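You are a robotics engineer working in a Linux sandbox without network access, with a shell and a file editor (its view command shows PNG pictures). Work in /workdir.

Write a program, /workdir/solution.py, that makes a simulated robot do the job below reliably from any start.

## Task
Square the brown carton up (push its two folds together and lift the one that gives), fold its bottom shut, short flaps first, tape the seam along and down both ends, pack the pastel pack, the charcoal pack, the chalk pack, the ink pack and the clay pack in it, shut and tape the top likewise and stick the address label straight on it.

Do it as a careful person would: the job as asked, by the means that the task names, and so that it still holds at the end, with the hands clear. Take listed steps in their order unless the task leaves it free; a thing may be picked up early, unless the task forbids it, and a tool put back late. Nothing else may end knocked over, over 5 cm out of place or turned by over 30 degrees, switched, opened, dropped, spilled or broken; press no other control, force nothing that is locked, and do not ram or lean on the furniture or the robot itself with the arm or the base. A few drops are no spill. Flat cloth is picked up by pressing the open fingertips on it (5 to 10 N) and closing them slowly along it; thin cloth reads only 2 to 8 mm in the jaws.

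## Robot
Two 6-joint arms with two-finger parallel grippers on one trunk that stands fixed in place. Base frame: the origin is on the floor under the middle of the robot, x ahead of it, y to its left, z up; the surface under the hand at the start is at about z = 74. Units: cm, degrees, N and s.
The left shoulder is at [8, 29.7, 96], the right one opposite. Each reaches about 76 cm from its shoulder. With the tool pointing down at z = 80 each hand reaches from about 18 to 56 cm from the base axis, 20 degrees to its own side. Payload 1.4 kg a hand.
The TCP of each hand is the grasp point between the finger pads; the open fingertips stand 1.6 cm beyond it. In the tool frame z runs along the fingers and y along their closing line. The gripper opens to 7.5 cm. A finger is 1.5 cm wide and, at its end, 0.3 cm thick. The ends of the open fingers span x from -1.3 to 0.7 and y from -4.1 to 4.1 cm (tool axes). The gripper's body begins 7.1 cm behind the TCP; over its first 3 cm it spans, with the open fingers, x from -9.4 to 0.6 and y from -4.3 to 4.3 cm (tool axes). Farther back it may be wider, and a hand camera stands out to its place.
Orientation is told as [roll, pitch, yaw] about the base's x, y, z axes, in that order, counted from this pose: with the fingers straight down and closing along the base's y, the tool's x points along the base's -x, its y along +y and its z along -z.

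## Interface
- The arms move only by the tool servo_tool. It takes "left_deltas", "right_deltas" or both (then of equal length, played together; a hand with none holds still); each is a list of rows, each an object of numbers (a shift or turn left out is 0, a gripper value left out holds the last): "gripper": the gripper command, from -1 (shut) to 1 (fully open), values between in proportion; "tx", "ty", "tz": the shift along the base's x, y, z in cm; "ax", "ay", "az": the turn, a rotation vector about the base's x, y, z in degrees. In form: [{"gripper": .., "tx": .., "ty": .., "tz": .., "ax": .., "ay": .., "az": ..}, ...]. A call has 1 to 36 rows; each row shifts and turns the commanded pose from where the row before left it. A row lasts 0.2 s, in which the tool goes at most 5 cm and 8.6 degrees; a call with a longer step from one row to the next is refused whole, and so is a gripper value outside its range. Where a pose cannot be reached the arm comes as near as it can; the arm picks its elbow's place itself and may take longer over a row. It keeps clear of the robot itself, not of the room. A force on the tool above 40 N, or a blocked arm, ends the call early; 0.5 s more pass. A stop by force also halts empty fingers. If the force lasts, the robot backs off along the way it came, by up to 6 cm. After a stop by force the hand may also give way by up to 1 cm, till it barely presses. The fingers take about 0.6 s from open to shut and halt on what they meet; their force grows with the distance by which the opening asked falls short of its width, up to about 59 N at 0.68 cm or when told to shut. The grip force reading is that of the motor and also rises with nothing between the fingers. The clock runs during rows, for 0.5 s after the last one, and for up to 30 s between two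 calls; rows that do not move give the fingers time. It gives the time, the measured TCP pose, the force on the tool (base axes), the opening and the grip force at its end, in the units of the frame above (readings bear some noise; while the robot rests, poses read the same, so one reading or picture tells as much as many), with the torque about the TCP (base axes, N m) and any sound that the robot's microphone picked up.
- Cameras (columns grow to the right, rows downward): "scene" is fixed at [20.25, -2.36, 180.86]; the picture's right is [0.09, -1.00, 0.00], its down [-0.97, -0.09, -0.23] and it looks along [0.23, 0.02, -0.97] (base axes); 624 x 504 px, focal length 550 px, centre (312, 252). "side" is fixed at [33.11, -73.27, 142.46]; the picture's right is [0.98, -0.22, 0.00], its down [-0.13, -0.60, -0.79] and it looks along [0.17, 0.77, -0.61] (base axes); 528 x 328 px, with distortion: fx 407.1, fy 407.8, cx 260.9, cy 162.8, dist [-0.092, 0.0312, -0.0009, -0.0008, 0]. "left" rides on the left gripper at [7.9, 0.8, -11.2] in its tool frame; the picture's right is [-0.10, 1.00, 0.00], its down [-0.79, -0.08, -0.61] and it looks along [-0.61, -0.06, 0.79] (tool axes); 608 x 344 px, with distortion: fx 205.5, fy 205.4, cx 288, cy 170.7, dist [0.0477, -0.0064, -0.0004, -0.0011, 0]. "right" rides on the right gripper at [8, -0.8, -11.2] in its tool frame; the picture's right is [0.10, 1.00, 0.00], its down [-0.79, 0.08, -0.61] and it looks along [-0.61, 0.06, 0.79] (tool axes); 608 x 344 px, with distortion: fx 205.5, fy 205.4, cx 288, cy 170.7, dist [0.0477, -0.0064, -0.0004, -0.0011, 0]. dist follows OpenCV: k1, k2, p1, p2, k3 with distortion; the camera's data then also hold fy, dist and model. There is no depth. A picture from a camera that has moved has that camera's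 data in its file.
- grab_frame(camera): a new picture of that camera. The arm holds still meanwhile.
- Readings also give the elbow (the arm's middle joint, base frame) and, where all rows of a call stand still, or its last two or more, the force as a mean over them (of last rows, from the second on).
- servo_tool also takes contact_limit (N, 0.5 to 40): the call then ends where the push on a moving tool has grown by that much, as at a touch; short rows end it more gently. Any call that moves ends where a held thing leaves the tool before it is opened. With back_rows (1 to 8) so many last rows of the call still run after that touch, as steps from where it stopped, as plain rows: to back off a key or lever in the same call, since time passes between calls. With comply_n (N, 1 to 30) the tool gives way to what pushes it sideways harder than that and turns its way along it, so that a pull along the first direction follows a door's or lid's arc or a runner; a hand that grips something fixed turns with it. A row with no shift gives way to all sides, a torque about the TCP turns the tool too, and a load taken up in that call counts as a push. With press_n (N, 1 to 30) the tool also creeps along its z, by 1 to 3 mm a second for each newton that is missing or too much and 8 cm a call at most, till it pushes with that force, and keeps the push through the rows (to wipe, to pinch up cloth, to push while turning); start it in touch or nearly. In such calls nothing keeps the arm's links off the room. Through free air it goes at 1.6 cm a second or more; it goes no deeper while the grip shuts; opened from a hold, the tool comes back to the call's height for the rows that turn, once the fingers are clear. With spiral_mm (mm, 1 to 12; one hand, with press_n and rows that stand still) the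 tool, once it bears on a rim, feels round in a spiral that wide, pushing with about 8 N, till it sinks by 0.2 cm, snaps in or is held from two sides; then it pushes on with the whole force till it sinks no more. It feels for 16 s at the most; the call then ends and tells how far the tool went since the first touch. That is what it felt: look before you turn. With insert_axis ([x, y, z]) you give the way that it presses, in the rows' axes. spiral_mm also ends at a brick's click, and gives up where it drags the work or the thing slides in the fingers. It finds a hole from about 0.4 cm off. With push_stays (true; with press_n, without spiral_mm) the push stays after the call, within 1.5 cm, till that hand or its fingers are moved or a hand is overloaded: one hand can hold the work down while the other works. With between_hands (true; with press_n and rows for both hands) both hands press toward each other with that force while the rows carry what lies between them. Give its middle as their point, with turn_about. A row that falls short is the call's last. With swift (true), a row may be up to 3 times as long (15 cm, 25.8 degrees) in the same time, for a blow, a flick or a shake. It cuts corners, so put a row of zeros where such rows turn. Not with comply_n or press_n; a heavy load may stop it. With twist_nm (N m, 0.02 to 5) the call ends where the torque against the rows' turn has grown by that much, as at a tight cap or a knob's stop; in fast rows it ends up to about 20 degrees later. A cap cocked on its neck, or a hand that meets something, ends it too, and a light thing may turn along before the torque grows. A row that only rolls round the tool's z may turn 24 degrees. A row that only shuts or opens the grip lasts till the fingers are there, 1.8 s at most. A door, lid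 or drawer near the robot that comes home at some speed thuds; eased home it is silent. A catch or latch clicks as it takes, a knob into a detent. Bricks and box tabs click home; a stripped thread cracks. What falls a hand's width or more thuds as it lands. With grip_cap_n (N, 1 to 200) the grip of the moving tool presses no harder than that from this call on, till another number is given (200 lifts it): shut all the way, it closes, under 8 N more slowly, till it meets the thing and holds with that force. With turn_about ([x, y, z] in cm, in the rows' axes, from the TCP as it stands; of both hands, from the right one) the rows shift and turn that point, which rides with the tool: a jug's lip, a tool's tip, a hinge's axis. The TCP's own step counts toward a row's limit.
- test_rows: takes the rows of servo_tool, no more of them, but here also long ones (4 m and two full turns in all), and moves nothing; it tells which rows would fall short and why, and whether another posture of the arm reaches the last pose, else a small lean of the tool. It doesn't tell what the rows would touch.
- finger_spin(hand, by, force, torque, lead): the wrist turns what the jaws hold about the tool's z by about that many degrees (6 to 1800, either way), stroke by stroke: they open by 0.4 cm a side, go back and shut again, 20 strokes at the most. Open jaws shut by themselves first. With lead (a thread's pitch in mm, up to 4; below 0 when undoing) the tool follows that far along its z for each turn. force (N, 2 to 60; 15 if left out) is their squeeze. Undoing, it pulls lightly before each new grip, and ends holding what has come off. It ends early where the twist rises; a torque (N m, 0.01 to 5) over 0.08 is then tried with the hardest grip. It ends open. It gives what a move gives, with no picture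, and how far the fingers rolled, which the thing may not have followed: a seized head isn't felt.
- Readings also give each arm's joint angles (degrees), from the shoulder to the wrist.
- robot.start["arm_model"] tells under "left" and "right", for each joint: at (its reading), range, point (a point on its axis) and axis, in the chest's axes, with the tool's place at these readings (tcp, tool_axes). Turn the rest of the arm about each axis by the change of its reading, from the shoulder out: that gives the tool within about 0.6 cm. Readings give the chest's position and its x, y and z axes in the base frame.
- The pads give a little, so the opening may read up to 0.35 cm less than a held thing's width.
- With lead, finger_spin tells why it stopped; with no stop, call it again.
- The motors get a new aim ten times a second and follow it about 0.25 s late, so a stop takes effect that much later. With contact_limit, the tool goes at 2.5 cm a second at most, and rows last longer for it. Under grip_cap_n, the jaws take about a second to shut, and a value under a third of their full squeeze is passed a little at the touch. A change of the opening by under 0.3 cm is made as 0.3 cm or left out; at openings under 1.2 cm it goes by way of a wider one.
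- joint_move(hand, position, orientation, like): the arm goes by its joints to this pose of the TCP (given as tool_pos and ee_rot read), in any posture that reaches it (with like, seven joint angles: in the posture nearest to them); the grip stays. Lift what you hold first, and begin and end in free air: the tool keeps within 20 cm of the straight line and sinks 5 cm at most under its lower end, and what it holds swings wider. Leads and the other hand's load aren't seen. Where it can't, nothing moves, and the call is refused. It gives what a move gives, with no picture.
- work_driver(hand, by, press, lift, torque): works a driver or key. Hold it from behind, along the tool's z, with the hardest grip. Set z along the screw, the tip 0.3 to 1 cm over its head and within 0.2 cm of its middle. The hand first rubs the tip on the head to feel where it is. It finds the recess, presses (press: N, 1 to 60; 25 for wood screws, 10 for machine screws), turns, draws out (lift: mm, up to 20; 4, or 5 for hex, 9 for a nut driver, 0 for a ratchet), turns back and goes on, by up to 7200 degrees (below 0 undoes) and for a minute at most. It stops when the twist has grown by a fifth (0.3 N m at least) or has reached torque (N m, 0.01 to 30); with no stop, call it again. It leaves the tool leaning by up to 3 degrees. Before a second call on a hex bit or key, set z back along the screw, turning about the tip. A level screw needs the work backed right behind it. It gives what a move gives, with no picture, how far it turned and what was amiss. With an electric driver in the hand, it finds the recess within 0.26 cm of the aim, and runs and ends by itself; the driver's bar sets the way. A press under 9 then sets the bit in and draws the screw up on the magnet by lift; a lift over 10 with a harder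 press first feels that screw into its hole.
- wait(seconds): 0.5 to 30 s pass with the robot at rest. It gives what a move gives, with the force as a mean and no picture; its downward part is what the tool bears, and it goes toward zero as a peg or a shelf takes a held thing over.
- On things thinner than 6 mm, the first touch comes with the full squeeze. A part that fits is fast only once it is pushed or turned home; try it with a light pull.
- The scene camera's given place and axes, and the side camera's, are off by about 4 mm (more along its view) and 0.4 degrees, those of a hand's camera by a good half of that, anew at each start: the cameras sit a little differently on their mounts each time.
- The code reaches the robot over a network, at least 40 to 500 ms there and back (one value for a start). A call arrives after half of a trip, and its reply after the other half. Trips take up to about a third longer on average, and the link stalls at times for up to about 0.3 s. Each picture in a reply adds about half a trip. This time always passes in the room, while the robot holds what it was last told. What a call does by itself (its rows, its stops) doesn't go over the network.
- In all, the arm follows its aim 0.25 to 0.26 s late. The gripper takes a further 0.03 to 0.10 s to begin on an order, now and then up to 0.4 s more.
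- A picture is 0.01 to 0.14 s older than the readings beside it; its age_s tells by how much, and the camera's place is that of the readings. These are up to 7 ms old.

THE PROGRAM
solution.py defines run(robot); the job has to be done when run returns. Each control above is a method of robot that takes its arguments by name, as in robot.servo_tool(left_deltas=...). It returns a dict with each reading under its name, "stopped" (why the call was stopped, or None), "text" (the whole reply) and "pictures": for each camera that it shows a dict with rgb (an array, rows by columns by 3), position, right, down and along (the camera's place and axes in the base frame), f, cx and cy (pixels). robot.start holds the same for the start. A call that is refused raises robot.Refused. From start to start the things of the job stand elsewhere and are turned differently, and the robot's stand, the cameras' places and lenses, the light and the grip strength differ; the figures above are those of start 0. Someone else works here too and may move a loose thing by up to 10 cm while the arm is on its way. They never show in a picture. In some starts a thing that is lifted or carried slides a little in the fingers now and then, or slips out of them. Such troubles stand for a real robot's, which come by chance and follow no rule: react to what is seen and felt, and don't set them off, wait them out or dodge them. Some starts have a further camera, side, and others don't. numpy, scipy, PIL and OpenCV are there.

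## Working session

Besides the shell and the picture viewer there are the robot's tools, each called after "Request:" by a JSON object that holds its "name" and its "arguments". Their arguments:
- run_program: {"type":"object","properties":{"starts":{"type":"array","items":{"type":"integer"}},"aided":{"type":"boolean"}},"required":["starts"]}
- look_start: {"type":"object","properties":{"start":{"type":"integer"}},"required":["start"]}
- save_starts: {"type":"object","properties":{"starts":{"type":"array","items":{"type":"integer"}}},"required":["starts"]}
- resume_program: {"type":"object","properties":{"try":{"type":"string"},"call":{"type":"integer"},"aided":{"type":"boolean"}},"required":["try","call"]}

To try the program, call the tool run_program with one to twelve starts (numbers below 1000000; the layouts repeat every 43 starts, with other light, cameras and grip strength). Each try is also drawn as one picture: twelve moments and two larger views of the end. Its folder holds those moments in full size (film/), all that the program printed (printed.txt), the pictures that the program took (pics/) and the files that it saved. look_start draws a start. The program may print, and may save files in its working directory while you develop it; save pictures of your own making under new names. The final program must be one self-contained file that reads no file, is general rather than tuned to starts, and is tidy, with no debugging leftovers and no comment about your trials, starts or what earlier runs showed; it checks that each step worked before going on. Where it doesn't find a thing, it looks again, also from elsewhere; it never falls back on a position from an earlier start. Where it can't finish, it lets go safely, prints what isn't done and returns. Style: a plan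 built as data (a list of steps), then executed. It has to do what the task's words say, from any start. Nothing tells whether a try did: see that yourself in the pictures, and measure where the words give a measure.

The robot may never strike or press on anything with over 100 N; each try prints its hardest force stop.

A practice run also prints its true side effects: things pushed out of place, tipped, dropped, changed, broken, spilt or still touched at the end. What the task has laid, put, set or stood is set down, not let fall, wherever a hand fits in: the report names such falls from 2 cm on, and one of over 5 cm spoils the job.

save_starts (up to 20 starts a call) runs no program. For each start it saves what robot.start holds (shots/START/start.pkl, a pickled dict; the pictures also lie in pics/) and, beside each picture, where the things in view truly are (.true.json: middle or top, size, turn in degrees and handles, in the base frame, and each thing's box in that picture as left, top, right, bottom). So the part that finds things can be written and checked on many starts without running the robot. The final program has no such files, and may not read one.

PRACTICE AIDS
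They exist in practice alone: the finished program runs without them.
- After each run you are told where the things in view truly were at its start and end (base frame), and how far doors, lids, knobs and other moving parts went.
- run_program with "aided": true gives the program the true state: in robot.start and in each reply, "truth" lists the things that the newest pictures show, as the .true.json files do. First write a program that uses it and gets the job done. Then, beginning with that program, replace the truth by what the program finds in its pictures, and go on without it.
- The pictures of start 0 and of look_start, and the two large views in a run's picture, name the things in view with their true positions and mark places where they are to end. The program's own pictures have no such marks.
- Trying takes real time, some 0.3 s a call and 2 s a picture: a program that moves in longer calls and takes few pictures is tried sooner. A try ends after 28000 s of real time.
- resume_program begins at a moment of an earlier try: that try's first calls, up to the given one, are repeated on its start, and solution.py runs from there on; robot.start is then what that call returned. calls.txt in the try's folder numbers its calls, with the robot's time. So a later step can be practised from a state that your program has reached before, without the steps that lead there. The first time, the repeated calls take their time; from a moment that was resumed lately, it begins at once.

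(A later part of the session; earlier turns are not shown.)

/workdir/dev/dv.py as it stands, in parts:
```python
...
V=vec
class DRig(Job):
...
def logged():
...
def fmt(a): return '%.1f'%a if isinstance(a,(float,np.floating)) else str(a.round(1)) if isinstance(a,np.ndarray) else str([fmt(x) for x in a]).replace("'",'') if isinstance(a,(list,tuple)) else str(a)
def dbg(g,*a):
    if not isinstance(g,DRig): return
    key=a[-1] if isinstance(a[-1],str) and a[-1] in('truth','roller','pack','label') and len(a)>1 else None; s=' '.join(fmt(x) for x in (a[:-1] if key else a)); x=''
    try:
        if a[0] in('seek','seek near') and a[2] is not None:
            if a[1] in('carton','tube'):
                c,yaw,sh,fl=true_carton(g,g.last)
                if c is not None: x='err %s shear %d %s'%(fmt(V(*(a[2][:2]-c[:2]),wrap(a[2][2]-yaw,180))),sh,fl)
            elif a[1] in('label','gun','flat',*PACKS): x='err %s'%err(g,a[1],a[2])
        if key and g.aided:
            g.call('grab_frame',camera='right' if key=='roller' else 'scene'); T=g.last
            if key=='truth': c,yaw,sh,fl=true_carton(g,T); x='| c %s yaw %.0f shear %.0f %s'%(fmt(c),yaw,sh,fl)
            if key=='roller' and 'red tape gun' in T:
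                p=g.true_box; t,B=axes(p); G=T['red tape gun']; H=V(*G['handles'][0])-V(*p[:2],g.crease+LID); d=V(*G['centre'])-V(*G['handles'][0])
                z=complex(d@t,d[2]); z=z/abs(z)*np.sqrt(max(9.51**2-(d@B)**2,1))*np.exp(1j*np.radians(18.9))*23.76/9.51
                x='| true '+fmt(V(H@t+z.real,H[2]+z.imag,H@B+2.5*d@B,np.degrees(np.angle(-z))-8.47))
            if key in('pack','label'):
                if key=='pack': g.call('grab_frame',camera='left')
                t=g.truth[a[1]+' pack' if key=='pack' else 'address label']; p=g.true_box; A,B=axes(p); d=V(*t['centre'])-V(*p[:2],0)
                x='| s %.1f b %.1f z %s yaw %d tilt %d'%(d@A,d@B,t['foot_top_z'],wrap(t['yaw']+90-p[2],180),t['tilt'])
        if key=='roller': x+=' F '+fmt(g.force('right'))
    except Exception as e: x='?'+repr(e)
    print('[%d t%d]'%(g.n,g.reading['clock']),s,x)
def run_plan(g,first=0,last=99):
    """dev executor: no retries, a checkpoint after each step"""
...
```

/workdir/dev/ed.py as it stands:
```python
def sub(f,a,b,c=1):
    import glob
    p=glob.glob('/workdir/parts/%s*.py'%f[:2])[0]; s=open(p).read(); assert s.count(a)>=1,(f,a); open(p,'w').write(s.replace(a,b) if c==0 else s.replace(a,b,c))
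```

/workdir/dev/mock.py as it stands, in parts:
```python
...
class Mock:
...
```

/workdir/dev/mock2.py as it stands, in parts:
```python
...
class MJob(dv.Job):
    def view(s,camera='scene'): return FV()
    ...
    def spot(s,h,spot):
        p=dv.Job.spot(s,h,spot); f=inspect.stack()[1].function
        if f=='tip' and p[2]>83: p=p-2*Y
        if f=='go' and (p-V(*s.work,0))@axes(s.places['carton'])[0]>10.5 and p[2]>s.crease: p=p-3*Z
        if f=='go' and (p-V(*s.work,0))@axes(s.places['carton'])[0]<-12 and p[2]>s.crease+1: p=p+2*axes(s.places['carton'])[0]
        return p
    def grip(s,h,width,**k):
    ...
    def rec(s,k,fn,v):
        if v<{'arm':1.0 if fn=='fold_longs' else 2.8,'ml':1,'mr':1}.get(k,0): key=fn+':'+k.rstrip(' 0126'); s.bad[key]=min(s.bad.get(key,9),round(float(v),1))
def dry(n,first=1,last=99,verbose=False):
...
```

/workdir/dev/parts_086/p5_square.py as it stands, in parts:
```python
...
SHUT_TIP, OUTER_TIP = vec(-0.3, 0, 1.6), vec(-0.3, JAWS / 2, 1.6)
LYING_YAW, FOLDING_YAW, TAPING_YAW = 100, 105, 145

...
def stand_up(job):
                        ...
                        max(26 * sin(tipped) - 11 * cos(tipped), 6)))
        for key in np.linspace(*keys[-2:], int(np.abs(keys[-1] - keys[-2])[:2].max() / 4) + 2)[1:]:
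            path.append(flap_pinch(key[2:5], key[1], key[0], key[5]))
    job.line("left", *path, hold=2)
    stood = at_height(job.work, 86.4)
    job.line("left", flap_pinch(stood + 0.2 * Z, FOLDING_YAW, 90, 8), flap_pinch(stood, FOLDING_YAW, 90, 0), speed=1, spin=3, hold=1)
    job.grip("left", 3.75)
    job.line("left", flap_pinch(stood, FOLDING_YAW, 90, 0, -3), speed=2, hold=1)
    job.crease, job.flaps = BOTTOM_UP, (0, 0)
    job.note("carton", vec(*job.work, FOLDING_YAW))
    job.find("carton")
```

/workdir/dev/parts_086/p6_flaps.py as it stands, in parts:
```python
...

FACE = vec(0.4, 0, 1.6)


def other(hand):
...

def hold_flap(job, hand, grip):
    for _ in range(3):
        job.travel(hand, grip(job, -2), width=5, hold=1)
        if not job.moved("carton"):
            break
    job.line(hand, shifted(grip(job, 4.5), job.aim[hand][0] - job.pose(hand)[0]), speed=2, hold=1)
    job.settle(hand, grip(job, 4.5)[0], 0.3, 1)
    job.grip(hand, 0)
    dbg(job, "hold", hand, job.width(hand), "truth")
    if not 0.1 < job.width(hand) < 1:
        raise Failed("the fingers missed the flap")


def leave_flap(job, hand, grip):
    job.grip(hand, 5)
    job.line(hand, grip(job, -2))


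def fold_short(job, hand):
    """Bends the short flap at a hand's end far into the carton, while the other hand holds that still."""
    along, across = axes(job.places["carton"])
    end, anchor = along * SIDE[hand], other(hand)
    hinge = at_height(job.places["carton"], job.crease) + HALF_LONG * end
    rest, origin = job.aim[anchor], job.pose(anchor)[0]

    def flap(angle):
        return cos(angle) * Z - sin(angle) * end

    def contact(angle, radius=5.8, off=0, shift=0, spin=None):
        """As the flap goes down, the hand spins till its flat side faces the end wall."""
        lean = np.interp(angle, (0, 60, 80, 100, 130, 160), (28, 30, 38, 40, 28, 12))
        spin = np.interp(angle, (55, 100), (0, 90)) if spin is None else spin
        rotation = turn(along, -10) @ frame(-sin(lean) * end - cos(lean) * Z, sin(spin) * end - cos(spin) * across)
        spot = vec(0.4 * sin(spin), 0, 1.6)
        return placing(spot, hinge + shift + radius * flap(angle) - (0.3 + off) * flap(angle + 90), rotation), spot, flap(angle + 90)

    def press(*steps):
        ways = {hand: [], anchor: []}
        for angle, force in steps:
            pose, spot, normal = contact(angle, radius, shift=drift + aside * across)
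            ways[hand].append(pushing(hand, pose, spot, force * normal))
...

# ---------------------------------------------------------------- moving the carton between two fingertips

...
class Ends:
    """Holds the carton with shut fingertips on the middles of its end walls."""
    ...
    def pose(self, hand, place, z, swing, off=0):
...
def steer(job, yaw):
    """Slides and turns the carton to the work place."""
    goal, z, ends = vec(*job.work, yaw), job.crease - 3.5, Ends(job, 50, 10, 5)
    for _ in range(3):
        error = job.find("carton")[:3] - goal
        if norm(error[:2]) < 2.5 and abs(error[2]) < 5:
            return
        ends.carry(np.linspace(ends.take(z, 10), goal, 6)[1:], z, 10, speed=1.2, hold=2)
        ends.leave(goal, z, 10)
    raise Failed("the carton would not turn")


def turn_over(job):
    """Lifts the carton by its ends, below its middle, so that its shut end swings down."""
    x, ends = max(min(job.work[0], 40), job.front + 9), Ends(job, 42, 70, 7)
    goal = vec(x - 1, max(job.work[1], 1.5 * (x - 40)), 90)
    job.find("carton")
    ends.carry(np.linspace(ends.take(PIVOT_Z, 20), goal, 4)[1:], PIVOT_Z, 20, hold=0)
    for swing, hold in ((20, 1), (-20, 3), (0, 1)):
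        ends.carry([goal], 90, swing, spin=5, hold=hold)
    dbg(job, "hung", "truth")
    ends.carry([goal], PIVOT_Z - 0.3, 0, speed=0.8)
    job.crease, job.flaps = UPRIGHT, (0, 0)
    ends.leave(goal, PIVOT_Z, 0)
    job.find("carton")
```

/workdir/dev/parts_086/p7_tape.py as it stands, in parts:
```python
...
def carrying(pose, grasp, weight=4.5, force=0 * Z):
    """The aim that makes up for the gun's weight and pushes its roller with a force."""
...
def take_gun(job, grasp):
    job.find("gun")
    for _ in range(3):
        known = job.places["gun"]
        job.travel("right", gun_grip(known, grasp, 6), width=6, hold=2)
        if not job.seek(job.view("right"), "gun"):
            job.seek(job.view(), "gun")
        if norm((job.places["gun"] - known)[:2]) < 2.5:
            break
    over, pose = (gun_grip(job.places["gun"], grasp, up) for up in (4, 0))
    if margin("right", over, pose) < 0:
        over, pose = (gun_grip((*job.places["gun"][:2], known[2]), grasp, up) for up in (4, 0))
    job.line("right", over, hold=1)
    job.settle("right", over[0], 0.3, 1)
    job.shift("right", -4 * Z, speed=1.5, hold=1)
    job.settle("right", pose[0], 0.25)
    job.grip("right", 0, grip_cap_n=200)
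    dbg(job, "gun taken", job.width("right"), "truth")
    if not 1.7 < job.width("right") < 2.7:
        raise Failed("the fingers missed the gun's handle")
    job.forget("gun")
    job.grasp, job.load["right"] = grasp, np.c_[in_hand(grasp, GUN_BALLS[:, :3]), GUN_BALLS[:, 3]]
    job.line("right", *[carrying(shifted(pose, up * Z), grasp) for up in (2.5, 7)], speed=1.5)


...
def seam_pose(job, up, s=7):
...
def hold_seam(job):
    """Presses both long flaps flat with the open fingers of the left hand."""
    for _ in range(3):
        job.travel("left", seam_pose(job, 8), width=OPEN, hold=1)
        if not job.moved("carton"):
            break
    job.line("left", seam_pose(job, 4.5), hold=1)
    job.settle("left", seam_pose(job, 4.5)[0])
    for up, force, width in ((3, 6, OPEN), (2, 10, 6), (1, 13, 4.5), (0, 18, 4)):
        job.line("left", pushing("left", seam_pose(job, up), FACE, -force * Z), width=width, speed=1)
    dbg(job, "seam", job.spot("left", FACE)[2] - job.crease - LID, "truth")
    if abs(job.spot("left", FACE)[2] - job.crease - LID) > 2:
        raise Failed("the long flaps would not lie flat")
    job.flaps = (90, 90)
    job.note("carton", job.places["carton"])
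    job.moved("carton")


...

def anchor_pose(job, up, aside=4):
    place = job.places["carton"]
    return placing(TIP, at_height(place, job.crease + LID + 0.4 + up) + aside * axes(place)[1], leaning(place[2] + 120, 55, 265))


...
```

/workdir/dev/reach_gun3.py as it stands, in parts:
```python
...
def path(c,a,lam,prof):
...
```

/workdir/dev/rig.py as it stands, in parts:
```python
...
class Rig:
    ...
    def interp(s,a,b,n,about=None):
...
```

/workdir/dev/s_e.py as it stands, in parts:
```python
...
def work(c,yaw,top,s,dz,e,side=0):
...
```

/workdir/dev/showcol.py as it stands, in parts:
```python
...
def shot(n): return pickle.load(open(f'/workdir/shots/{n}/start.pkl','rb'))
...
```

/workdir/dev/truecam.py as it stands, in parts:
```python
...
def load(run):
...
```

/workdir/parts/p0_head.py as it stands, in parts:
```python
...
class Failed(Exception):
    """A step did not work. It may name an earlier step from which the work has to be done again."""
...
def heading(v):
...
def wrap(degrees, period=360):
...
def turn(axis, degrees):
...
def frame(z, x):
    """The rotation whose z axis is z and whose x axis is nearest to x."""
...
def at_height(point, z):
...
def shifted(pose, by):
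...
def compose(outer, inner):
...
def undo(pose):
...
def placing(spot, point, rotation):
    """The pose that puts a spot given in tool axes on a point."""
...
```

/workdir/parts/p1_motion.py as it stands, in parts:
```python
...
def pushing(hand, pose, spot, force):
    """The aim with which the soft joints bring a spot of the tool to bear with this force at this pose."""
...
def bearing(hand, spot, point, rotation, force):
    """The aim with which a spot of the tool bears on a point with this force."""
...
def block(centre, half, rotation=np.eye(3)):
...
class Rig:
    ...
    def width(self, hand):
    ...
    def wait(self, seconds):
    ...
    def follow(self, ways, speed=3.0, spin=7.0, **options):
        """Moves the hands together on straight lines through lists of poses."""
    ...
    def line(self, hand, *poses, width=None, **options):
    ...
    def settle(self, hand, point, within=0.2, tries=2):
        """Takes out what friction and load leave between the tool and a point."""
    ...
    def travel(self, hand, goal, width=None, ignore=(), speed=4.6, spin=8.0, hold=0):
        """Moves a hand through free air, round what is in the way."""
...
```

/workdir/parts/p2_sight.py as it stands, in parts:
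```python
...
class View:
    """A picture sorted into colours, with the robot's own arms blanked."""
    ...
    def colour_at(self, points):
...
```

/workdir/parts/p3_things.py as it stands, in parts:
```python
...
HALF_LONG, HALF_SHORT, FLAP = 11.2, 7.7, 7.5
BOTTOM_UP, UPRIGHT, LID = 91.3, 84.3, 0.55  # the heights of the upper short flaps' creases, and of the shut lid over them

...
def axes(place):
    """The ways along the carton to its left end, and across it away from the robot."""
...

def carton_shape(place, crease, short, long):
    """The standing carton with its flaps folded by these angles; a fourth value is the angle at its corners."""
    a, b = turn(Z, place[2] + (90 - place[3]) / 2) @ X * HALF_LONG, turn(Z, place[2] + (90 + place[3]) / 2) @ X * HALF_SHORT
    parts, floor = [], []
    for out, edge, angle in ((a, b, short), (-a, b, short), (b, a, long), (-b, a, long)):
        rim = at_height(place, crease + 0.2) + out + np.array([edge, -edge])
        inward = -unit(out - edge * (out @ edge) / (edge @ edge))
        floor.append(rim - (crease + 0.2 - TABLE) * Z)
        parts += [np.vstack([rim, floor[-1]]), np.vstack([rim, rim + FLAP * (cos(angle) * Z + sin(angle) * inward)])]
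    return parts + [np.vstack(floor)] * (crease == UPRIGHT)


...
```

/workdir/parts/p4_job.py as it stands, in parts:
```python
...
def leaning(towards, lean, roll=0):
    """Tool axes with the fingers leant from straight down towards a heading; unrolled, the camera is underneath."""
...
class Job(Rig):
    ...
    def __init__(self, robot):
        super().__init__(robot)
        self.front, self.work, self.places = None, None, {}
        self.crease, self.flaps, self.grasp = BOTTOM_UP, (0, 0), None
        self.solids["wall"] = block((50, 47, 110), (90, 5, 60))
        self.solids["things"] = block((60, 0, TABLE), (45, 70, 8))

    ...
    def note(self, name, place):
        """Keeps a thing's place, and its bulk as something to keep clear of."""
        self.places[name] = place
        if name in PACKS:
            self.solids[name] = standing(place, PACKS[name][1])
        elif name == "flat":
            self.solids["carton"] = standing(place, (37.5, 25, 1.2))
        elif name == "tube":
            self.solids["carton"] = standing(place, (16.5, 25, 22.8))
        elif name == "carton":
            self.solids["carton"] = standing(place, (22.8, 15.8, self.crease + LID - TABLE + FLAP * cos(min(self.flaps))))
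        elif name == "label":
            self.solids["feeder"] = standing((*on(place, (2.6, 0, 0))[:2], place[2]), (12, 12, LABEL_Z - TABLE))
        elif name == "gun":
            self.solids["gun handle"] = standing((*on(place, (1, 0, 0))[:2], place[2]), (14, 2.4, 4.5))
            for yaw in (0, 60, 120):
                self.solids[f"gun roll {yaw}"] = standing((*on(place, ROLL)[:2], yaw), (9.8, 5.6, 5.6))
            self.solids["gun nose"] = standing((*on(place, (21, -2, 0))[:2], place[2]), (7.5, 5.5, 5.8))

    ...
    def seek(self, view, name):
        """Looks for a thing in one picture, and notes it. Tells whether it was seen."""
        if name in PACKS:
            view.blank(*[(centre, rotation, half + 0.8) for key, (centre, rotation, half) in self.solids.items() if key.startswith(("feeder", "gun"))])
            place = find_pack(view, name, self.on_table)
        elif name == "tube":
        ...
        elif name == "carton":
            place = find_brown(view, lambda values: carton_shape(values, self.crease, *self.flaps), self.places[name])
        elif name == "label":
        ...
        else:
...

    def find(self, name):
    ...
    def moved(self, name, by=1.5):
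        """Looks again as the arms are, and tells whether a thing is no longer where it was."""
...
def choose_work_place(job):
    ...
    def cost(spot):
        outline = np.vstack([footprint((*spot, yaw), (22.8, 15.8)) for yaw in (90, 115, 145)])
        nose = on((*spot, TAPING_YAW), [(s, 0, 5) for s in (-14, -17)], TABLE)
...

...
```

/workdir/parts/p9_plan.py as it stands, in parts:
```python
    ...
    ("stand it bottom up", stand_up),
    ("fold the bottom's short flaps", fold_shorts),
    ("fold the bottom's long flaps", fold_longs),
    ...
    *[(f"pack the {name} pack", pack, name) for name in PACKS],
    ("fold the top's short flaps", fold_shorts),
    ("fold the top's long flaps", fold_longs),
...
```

```bash
cd /workdir/dev; export OMP_NUM_THREADS=1; cat > ed1.py <<'E'
from ed import sub
p='/workdir/parts/p6_flaps.py'; s=open(p).read()
a=s.index('def hold_flap('); b=s.index('# ---------------------------------------------------------------- moving the carton')
s=s[:a]+'''def hold_flap(job, hand, grip):
    """Holds the carton still by an upright flap."""
    if hand in job.anchors:
        return
    if not job.anchors:
        job.find("carton")
    for _ in range(3):
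        job.travel(hand, grip(job, -2), width=5, hold=1)
        if job.anchors or not job.moved("carton"):
            break
    job.line(hand, shifted(grip(job, 4.5), job.aim[hand][0] - job.pose(hand)[0]), speed=2, hold=1)
    job.settle(hand, grip(job, 4.5)[0], 0.3, 1)
    job.grip(hand, 0, grip_cap_n=200)
    dbg(job, "hold", hand, job.width(hand), "truth")
    if not 0.1 < job.width(hand) < 1:
        raise Failed("the fingers missed the flap")
    job.anchors.add(hand)


def leave_flap(job, hand, grip):
    if hand in job.anchors:
        job.grip(hand, 5)
        job.line(hand, grip(job, -2))
        job.anchors.remove(hand)


class Bender:
    """Pushes a flap over with shut fingertips while the other hand holds the carton still."""

    def __init__(self, job, hand, name):
        self.job, self.hand, self.name, self.drift = job, hand, name, 0 * Z
        self.along, self.across = axes(job.places["carton"])
        self.end, self.short = SIDE[hand] * self.along, name in SIDE
        self.out, self.edge = (self.end, self.across) if self.short else (SIDE[hand] * self.across, self.end)
        self.hinge = at_height(job.places["carton"], job.crease) + (HALF_LONG * self.out if self.short else HALF_SHORT * self.out + 0.35 * Z)

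    def flap(self, angle):
        return cos(angle) * Z - sin(angle) * self.out

    def contact(self, angle):
        """The tool's axes, the spot of it that touches, its distance from the flap's middle plane, and its place along the crease."""
        if self.short:
            lean, spin = np.interp(angle, (0, 60, 80, 100, 130, 160), (28, 34, 38, 40, 28, 12)), np.interp(angle, (15, 60), (0, 90))
            rotation = turn(self.along, -10) @ frame(-sin(lean) * self.end - cos(lean) * Z, sin(spin) * self.end - cos(spin) * self.across)
            return rotation, vec(0.4 * sin(spin), 0, 1.6), 0.3, 0
        tilt = np.interp(angle, (0, 90), (25, 5)) * (1 if self.hand == "left" else -0.3)
        rotation = turn(self.along, -tilt) @ frame(-sin(46) * self.end - cos(46) * Z, self.end)
        return rotation, FACE, np.interp(angle, (0, 35), (1.3, 0.4)), np.interp(angle, (30, 90), (0.5, 3.8))

    def aim(self, angle, force=0, off=0, radius=REACH, aside=0, held_as=None):
        rotation, spot, distance, place = self.contact(angle if held_as is None else held_as)
        point = self.hinge + self.drift + radius * self.flap(angle) - (distance + off) * self.flap(angle + 90) + (place + aside) * self.edge
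        return bearing(self.hand, spot, point, rotation, force * self.flap(angle + 90))

    def feel(self, expected):
        """The flap's angle, and how far the fingertips are from the crease and from their place along it."""
        _, spot, distance, place = self.contact(expected)
        arm = self.job.spot(self.hand, spot) + distance * self.flap(expected + 90) - self.hinge - self.drift
        return np.degrees(np.arctan2(-arm @ self.out, arm[2])), np.hypot(arm @ self.out, arm[2]), arm @ self.edge - place

    def bend(self, until):
        """Tells whether the flap got to this angle."""
        job, hand, anchor = self.job, self.hand, other(self.hand)
        rest, origin = job.aim[anchor], job.pose(anchor)[0]
        job.travel(hand, self.aim(0, off=2.5), width=0, hold=1)
        job.settle(hand, self.aim(0, off=2.5)[0], 0.3, 1)
        lag = job.aim[hand][0] - self.aim(0, off=2.5)[0]
        radius, aside, force, steps = REACH + lag[2], lag @ self.edge, 6, [(0, 0), (15, 3.5), (25, 6)]
        for _ in range(24):
            job.follow({hand: [self.aim(angle, push, 0, radius, aside) for angle, push in steps],
                        anchor: [pushing(anchor, rest, 0 * Z, 0.6 * push * cos(angle) * self.out) for angle, push in steps]}, speed=1.2, spin=5)
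            self.drift, goal = (job.pose(anchor)[0] - origin) * (1, 1, 0), steps[-1][0]
            angle, reach, astray = self.feel(goal)
            angle = goal + wrap(angle - goal)
            dbg(job, self.name, round(goal), round(angle), reach, astray, force, radius, "truth")
            if angle > until or reach < 3.2:
                break
            force = np.clip(force + 0.12 * (goal + 6 - angle), 3, 12)
            radius, aside = np.clip(radius + 0.4 * (REACH - reach), 4.6, 7.2), np.clip(aside - 0.5 * astray, -1.5, 1.5)
            steps = [(min(angle + 10, until + 3), force)]
        job.line(anchor, rest)
        return angle if reach > 3.2 else 0

    def leave(self, angle):
        steps = [step for step in ((130, 0), (100, 0), (75, 1), (55, 2.5)) if step[0] < angle] + [(30, 5)]
        self.job.line(self.hand, *[self.aim(at, off=off, held_as=angle) for at, off in steps], speed=2)


def fold_short(job, hand):
    """Bends the short flap at a hand's end far into the carton, so that it springs back to level."""
    hold_flap(job, other(hand), long_grip if hand == "left" else short_grip)
    leave_flap(job, hand, short_grip)
    bender = Bender(job, hand, hand)
    angle = bender.bend(154)
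    job.wait(3)
    dbg(job, "bent", "truth")
    bender.leave(angle)
    job.flaps[hand] = 0.6 * angle
    if angle < 147:
        raise Failed(f"the {hand} short flap did not bend far enough")


def fold_longs(job):
    """Bends the far long flap flat and holds the carton by it while the near one is bent. They spring half way back."""
    hold_flap(job, "right", long_grip)
    far, near = Bender(job, "left", "far"), Bender(job, "right", "near")
    angle = far.bend(80)
    if angle > 70:
        job.line("left", far.aim(90, 16), speed=1.2, hold=2)
        leave_flap(job, "right", long_grip)
        near.drift = far.drift
        angle = near.bend(80)
        if angle > 70:
            job.line("right", near.aim(90, 12), speed=1.2)
            job.wait(6)
        dbg(job, "bent", "truth")
        near.leave(angle)
    far.leave(90)
    job.flaps.update(near=53, far=53)
    if angle <= 70:
        raise Failed("the long flaps jammed on the short ones")


'''+s[b:]
s=s.replace('FACE = vec(0.4, 0, 1.6)\n','FACE, REACH = vec(0.4, 0, 1.6), 5.8\n')
s=s.replace('job.crease, job.flaps = UPRIGHT, (0, 0)','job.crease, job.flaps = UPRIGHT, dict.fromkeys(FLAPS, 0)').replace('Ends(job, 50, 10, 5)','Ends(job, 56, 10, 5)')
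open(p,'w').write(s)
sub('p5','    job.crease, job.flaps = BOTTOM_UP, (0, 0)\n','')
sub('p5','100, 105, 145','100, 105, 153')
sub('p4','self.crease, self.flaps, self.grasp = BOTTOM_UP, (0, 0), None','self.crease, self.flaps, self.grasp, self.anchors = BOTTOM_UP, dict.fromkeys(FLAPS, 0), None, set()')
sub('p4','cos(min(self.flaps))','cos(min(self.flaps.values()))')
sub('p4','self.crease, *self.flaps)','self.crease, self.flaps)')
sub('p4','(90, 115, 145)','(90, 120, TAPING_YAW)')
sub('p3','def carton_shape(place, crease, short, long):','def carton_shape(place, crease, flaps):')
sub('p3','in ((a, b, short), (-a, b, short), (b, a, long), (-b, a, long)):','in zip((a, -a, b, -b), (b, b, a, a), (flaps[name] for name in FLAPS)):')
sub('p3','BOTTOM_UP, UPRIGHT','FLAPS = ("left", "right", "near", "far")\nBOTTOM_UP, UPRIGHT')
sub('p7','job.flaps = (90, 90)','job.flaps = dict.fromkeys(FLAPS, 90)')
sub('p7','''def anchor_pose(job, up, aside=4):
    place = job.places["carton"]
    return placing(TIP, at_height(place, job.crease + LID + 0.4 + up) + aside * axes(place)[1], leaning(place[2] + 120, 55, 265))''','''def anchor_pose(job, up, aside=2.5):
    return placing(TIP, on(job.places["carton"], (-3, -aside, 0.4 + up), job.crease + LID), leaning(268, 62, -60))''')
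sub('p9','''    ("fold the bottom's short flaps", fold_shorts),''','''    *[(f"fold the bottom's {hand} short flap", fold_short, hand) for hand in ("right", "left")],''')
sub('p9','''    ("fold the top's short flaps", fold_shorts),''','''    *[(f"fold the top's {hand} short flap", fold_short, hand) for hand in ("right", "left")],''')
sub('p7','''    job.line("right", *[carrying(shifted(pose, up * Z), grasp) for up in (2.5, 7)], speed=1.5)''','''    job.line("right", *[carrying(shifted(pose, up * Z), grasp) for up in (2.5, 7)], speed=1.5)
    dbg(job, "lifted", "gun")''')
s=open('dv.py').read()
s=s.replace("in('truth','roller','pack','label')","in('truth','roller','pack','label','gun')").replace("if key=='roller' else","if key in('roller','gun') else")
s=s.replace("            if key in('pack','label'):","""            if key=='gun':
                G=T['red tape gun']; P=compose(g.pose('right'),undo(g.grasp)); H=(V(*G['handles'][0])-P[0])@P[1]; C=(V(*G['centre'])-P[0])@P[1]; x='| handle %s centre-handle %s'%(fmt(H),fmt(C-H))
            if key in('pack','label'):""")
open('dv.py','w').write(s)
s=open('mock2.py').read()
s=s.replace('first=1','first=3').replace("1.0 if fn=='fold_longs' else 2.8","1.0 if fn in('bend','leave','fold_longs') else 3.5").replace("        if f=='tip' and","        if f=='feel': return p+0.3*Z*np.sign(s.crease+6-p[2])*0\n        if f=='tip' and")
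open('mock2.py','w').write(s)
E
python3 ed1.py; python3 mock2.py 14; for n in 0 10 39 18; do python3 mock2.py $n 99999 2>/dev/null; done
```

```text
3 clear the work place 0 {}
4 lay the gun ready 18 {}
5 square the carton up 74 {}
6 stand it bottom up 30 {}
7 fold the bottom's right short flap 35 {}
8 fold the bottom's left short flap 38 {}
9 fold the bottom's long flaps 41 {}
10 turn the bottom to the gun 15 {}
11 tape the bottom 105 {'tape_up_first_end:arm': 2.9, 'tape_down_second_end:arm': 2.7}
12 turn the carton back 20 {}
13 turn it over 22 {}
14 pack the pastel pack 31 {}
15 pack the charcoal pack 31 {}
16 pack the chalk pack 27 {}
17 pack the ink pack 41 {}
18 pack the clay pack 34 {}
19 fold the top's right short flap 34 {}
20 fold the top's left short flap 37 {}
21 fold the top's long flaps 39 {}
22 turn the top to the gun 15 {'take>:gun roll': -0.3, 'carry:gun roll': -0.3, 'carry:gun nose': -0.4}
23 tape the top 106 {'tape_up_first_end:arm': 2.9, 'tape_down_second_end:arm': 2.7}
24 turn the top to the label 21 {'carry:gun roll': -0.3, 'carry:gun nose': -0.5, 'leave:gun roll': -0.3}
25 stick the label on 52 {}
26 put the gun back 22 {}
14 f22 W[40  0] |11 tape_up_first_end:arm 2.9 tape_down_second_end:arm 2.7 |22 take>:gun roll -0.3 carry:gun roll -0.3 carry:gun nose -0.4 |23 tape_up_first_end:arm 2.9 tape_down_second_end:arm 2.7 |24 carry:gun roll -0.3 carry:gun nose -0.5 leave:gun roll -0.3 t898
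0 f28 W[40  0] |11 tape_up_first_end:arm 2.9 tape_down_second_end:arm 2.7 |23 tape_up_first_end:arm 2.9 tape_down_second_end:arm 2.7 t894
10 f33 W[42  0] |11 tape_up_first_end:arm 3.0 tape_down_second_end:arm 2.7 |22 carry:gun roll -0.3 carry:gun nose -0.5 leave:gun nose -0.5 |23 tape_up_first_end:arm 3.0 tape_down_second_end:arm 2.7 |24 take>:gun nose -0.5 carry:gun nose -0.5 carry:gun roll -0.3 t909
39 f23 W[40  0] |11 tape_up_first_end:arm 2.9 tape_down_second_end:arm 2.7 |22 take>:gun roll -0.3 carry:gun roll -0.3 |23 tape_up_first_end:arm 2.9 tape_down_second_end:arm 2.7 t910
18 f17 W[40  0] |5 buckle:ml -17.5 lay_down:ml -17.5 open_up:ml 0.4 |11 tape_up_first_end:arm 2.9 tape_down_second_end:arm 2.7 |23 tape_up_first_end:arm 2.9 tape_down_second_end:arm 2.7 |24 carry:gun nose -0.5 leave:gun nose -0.5 t870
```

```bash
cd /workdir/dev; export OMP_NUM_THREADS=1; cat > ed1.py <<'E'
from ed import sub
sub('p7','def seam_pose(job, up, s=7):','def seam_pose(job, up, s=8.2):')
sub('p7','np.linspace(wall + 2.2, -4, 4)','np.linspace(wall + 2.2, -4.5, 4)')
sub('p7','seam_pose(job, 3, 9), seam_pose(job, 4, 15)','seam_pose(job, 3, 10), seam_pose(job, 4, 15)')
sub('p6','''    goal, z, ends = vec(*job.work, yaw), job.crease - 3.5, Ends(job, 56, 10, 5)
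''','''    goal, z = vec(*job.work, yaw), job.crease - 2.5
    ends = Ends(job, np.interp(job.work[0], (41, 43.5), (50, 56)), 10, 5)
''')
E
python3 ed1.py; python3 mock2.py 14 10 39 1 2 3 4 5 & python3 mock2.py 6 7 8 9 11 12 13 15; wait
```

```text
6 f23 W[40  0] t870
14 f22 W[40  0] t896
10 f33 W[42  0] t912
7 f23 W[40  0] t898
8 f18 W[40  0] |10 leave:board -1.4 |11 take_gun>:board -1.6 tape_up_first_end>:board -1.7 tape_up_first_end:board -1.2 |12 take>:board -1.0 carry:board -0.1 |22 leave:board -1.4 |23 take_gun>:board -1.4 tape_up_first_end>:board -1.7 tape_up_first_end:board -1.2 |24 take>:board -0.9 carry:board -0.1 t883
39 f23 W[40  0] t914
1 f22 W[40  0] t886
9 f22 W[40  0] |25 take_label:board -0.6 stick_label>:board -0.1 t909
2 f17 W[40  0] |10 leave:board -0.3 |11 take_gun>:board -0.5 tape_up_first_end>:board -0.3 |12 take>:board -0.5 |22 leave:board -0.3 |23 take_gun>:board -0.4 tape_up_first_end>:board -0.3 |24 take>:board -0.0 |25 take_label>:gun nose -0.3 take_label:gun nose -0.1 t872
11 f23 W[40  0] t875
3 f18 W[40  0] |5 reach_folds:pastel -0.4 buckle:pastel -0.4 buckle:mount -0.2 t883
12 f34 W[43  0] |8 hold_flap>:mr 0.1 |9 leave_flap:mr 0.1 |10 leave:mr -0.6 |11 take_gun>:mr 0.5 t903
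4 f22 W[40  0] t877
13 f23 W[40  0] |5 reach_folds:chalk -0.6 buckle:chalk -0.6 t883
5 f18 W[40  0] t881
15 f23 W[40  0] t891
```

```bash
cd /workdir/dev; export OMP_NUM_THREADS=1; cat > t_x.py <<'E'
from dv import *
L=pickle.load(open('layouts.pkl','rb'))
for n in sorted(L):
    c,R,h=L[n][1]['board']; f=c-5*R[:,0]; a=f-32*R[:,1]; 
    if a[0]<66: print(n,'front %.0f'%L[n][0],'board right end',a[:2].round(),'yaw %.0f'%heading(R[:,0]),'label',L[n][2]['label'].round())
E
python3 t_x.py; ls ../shots/8/pics; python3 ../mont.py m 2 0.9 ../shots/8/pics/*scene.png ../shots/2/pics/*scene.png
```

```text
1 front 22 board right end [ 64. -20.] yaw -8 label [ 66. -24.  12.]
2 front 17 board right end [ 61. -20.] yaw -11 label [ 61. -26.  11.]
5 front 18 board right end [ 65. -20.] yaw 0 label [ 60. -21.   0.]
7 front 23 board right end [ 64. -20.] yaw -10 label [ 63. -22.  -2.]
8 front 18 board right end [ 60. -20.] yaw -9 label [ 64. -22.  24.]
22 front 18 board right end [ 65. -20.] yaw -0 label [ 60. -21.   0.]
34 front 18 board right end [ 60. -20.] yaw -9 label [ 59. -16.  11.]
35 front 18 board right end [ 64. -20.] yaw -0 label [ 60. -21.   0.]
36 front 18 board right end [ 64. -20.] yaw -0 label [ 60. -21.   0.]
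000_left.json
000_left.png
000_left.true.json
000_right.json
000_right.png
000_right.true.json
000_scene.json
000_scene.png
000_scene.true.json
000_side.json
000_side.png
000_side.true.jsonTraceback (most recent call last):
  File "/workdir/dev/../mont.py", line 17, in <module>
    cv2.imwrite(out,M)
    ~~~~~~~~~~~^^^^^^^
cv2.error: OpenCV(4.12.0) /io/opencv/modules/imgcodecs/src/loadsave.cpp:1051: error: (-2:Unspecified error) could not find a writer for the specified extension in function 'imwrite_'
```

View /workdir/v/m.png

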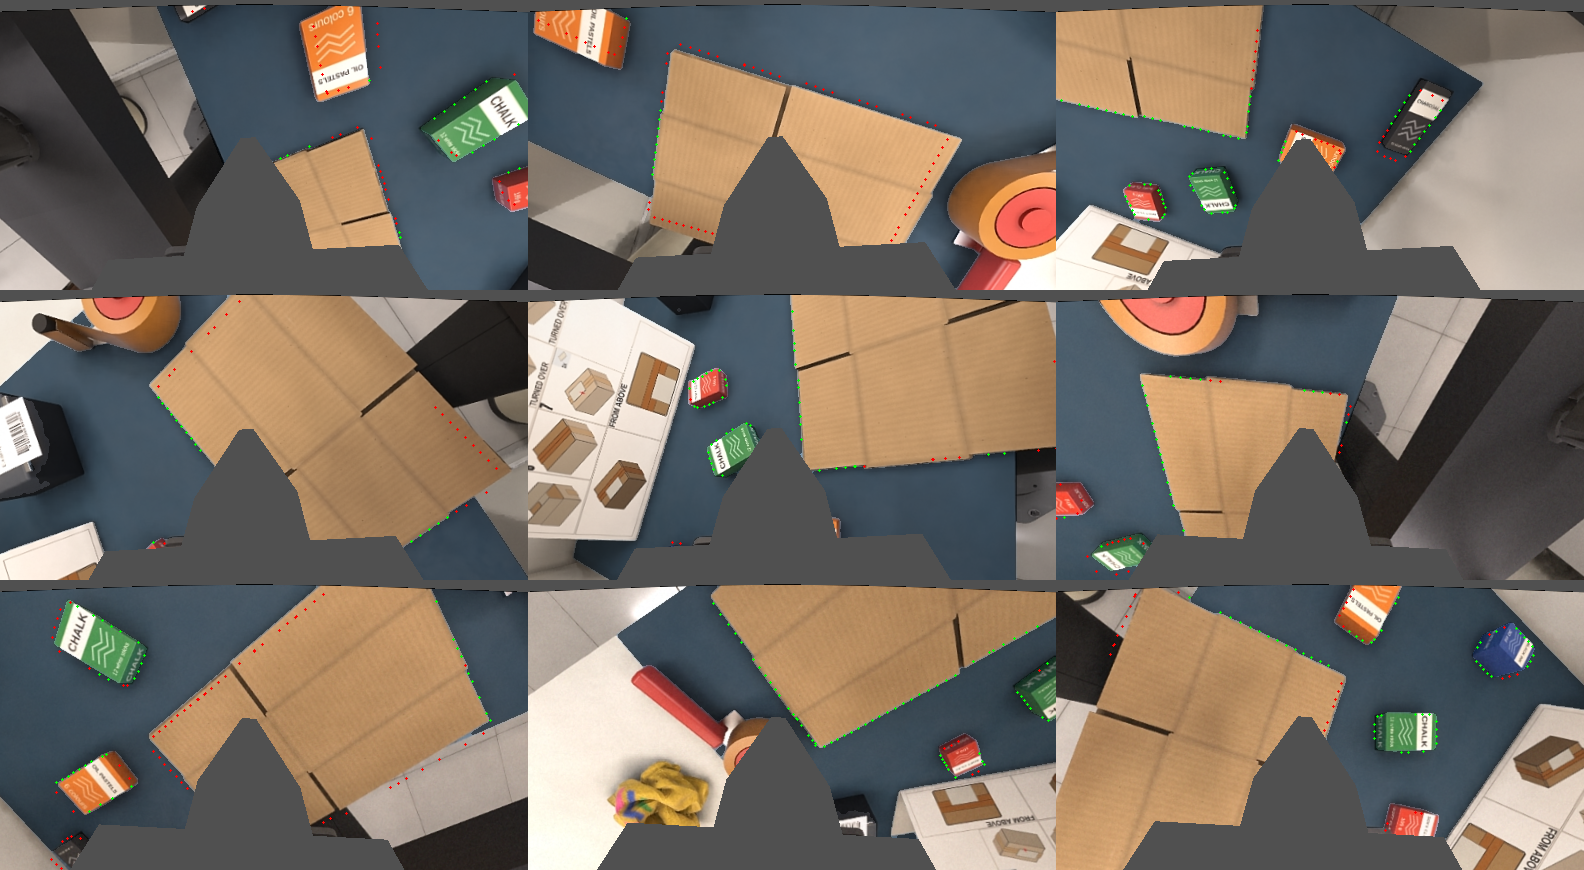

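```bash
cd /workdir/dev; python3 ../mont.py ../v/m.png 2 0.8 ../shots/8/pics/*scene.png ../shots/2/pics/*scene.png; python3 -c "
import json
for t in json.load(open('../shots/8/pics/000_scene.true.json')) if isinstance(json.load(open('../shots/8/pics/000_scene.true.json')),list) else json.load(open('../shots/8/pics/000_scene.true.json'))['things']:
    if 'carton' not in t['name'] and 'pack' not in t['name']: print({k:t[k] for k in t if k in('name','centre','size','yaw','tilt')})"
```

```text
{'name': 'address label', 'centre': [64.5, -21.6, 81.5], 'size': [7.6, 11.4, 0.0], 'yaw': -66.0, 'tilt': 0}
```

View /workdir/v/m.png

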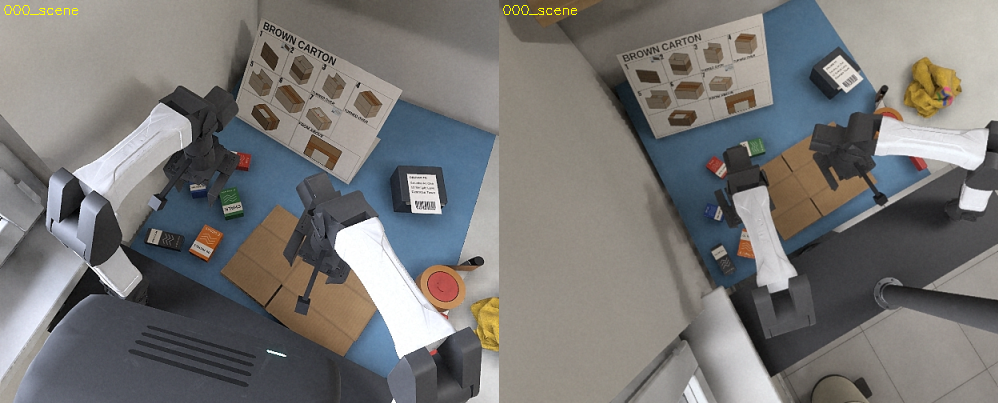

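```bash
cd /workdir/dev; export OMP_NUM_THREADS=1; cat > t_x.py <<'E'
from mock import *
L=pickle.load(open('layouts.pkl','rb')); o=[]
for n in sorted(L):
    S=shot(n); m=Mock(n); g=Job(m); v=View(S['pictures']['scene'],g); c,R,h=L[n][1]['board']; f=c-5*R[:,0]-12*R[:,1]
    ys=np.arange(-25,20); col=v.colour_at(np.array([V(*(f+3.5*R[:,0]+y*R[:,1])[:2],74) for y in ys]))
    ok=[y for y,k in zip(ys,col) if k=='mat']; o.append((n,max(ok) if ok else None))
print([(a,None if b is None else int(b)) for a,b in o])
E
python3 t_x.py; grep -ln "layouts.pkl','wb'" *.py
```

```text
[(0, -15), (1, -4), (2, -5), (3, -11), (4, -9), (5, -11), (6, -12), (7, -3), (8, -9), (9, -4), (10, -5), (11, -4), (12, 0), (13, -9), (14, -10), (15, -10), (16, -9), (17, -7), (18, None), (19, -11), (20, -2), (21, 5), (22, -10), (23, -8), (24, None), (25, -12), (26, -12), (27, -9), (28, -5), (29, 0), (30, -9), (31, -7), (32, -2), (33, 1), (34, 1), (35, -10), (36, -10), (37, -10), (38, -10), (39, -9)]
mklay.py
```

```bash
cd /workdir/dev; export OMP_NUM_THREADS=1; cat > ed1.py <<'E'
from ed import sub
sub('p3','''    solids = {"wall": block((50, max(left, 40) + 6, 110), (90, 5, 60)),
              "board": block(on(board, (5, 12, 95)), (5, 32, 21), turn(Z, board[2]))}''','''    right = max([y for y in range(-20, 0) if view.colour_at(on(board, (3.5, y, 0), TABLE)) == "mat"], default=-20)
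    solids = {"wall": block((50, max(left, 40) + 6, 110), (90, 5, 60)),
              "board": block(on(board, (5, right + 30, 95)), (5, 30, 21), turn(Z, board[2]))}''')
E
python3 ed1.py; cat mklay.py | head -20; cat > t_x.py <<'E'
from mock import *
L=pickle.load(open('layouts.pkl','rb'))
for n in sorted(L):
    S=shot(n); m=Mock(n); g=Job(m); v=View(S['pictures']['scene'],g); c,R,h=L[n][1]['board']; f=c-5*R[:,0]-12*R[:,1]
    ys=np.arange(-20,0); col=v.colour_at(np.array([V(*(f+3.5*R[:,0]+y*R[:,1])[:2],74) for y in ys])); r=max([y for y,k in zip(ys,col) if k=='mat'],default=-20)
    L[n][1]['board']=(c+(r+30-12)*R[:,1],R,V(5,30,21))
pickle.dump(L,open('layouts.pkl','wb'))
E
python3 t_x.py; python3 mock2.py 8 2 9 34; cat > ../solution.py <<'E'
import sys; sys.path.insert(0,'/workdir/dev')
from dv import *
def run(robot):
    with logged():
        g=DRig(robot); run_plan(g,0,99)
E
```

```text
from showcol import *
from lay import things
L={}
for n in range(40):
    S=shot(n); g=Job(type('R',(),{'start':S})); g.truth=things(n); v=View(S['pictures']['scene'],g); front,so=find_room(v); P={}; src=''
    for k in ('flat','label','gun',*PACKS):
        p=true_place(g,k)
        for cam in ('scene','side','right','left'):
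            if p is not None: break
            w=View(S['pictures'][cam],g); g.front=front; g.solids.update(so); g.places={}
            if g.seek(w,k): p=g.places[k]; src+=' %s:%s'%(k,cam)
        if p is None: src+=' NO '+k
        else: P[k]=p
    P['label'][2]=wrap(P['label'][2],180)
    if 'flat' in P: P['flat'][2]%=180
    L[n]=(front,so,P); print(n,'front %.0f'%front,'flat',P.get('flat',V(0)).round(),'gun',P.get('gun',V(0)).round(),'label',P['label'].round(),src)
pickle.dump(L,open('layouts.pkl','wb'))
8 f18 W[40  0] |11 tape_up_first_end>:board -1.6 tape_up_first_end:board -1.2 |23 tape_up_first_end>:board -1.6 tape_up_first_end:board -1.2 t883
2 f17 W[40  0] |25 take_label>:gun nose -0.3 take_label:gun nose -0.1 t870
9 f22 W[40  0] t908
34 f18 W[40  0] t866
```

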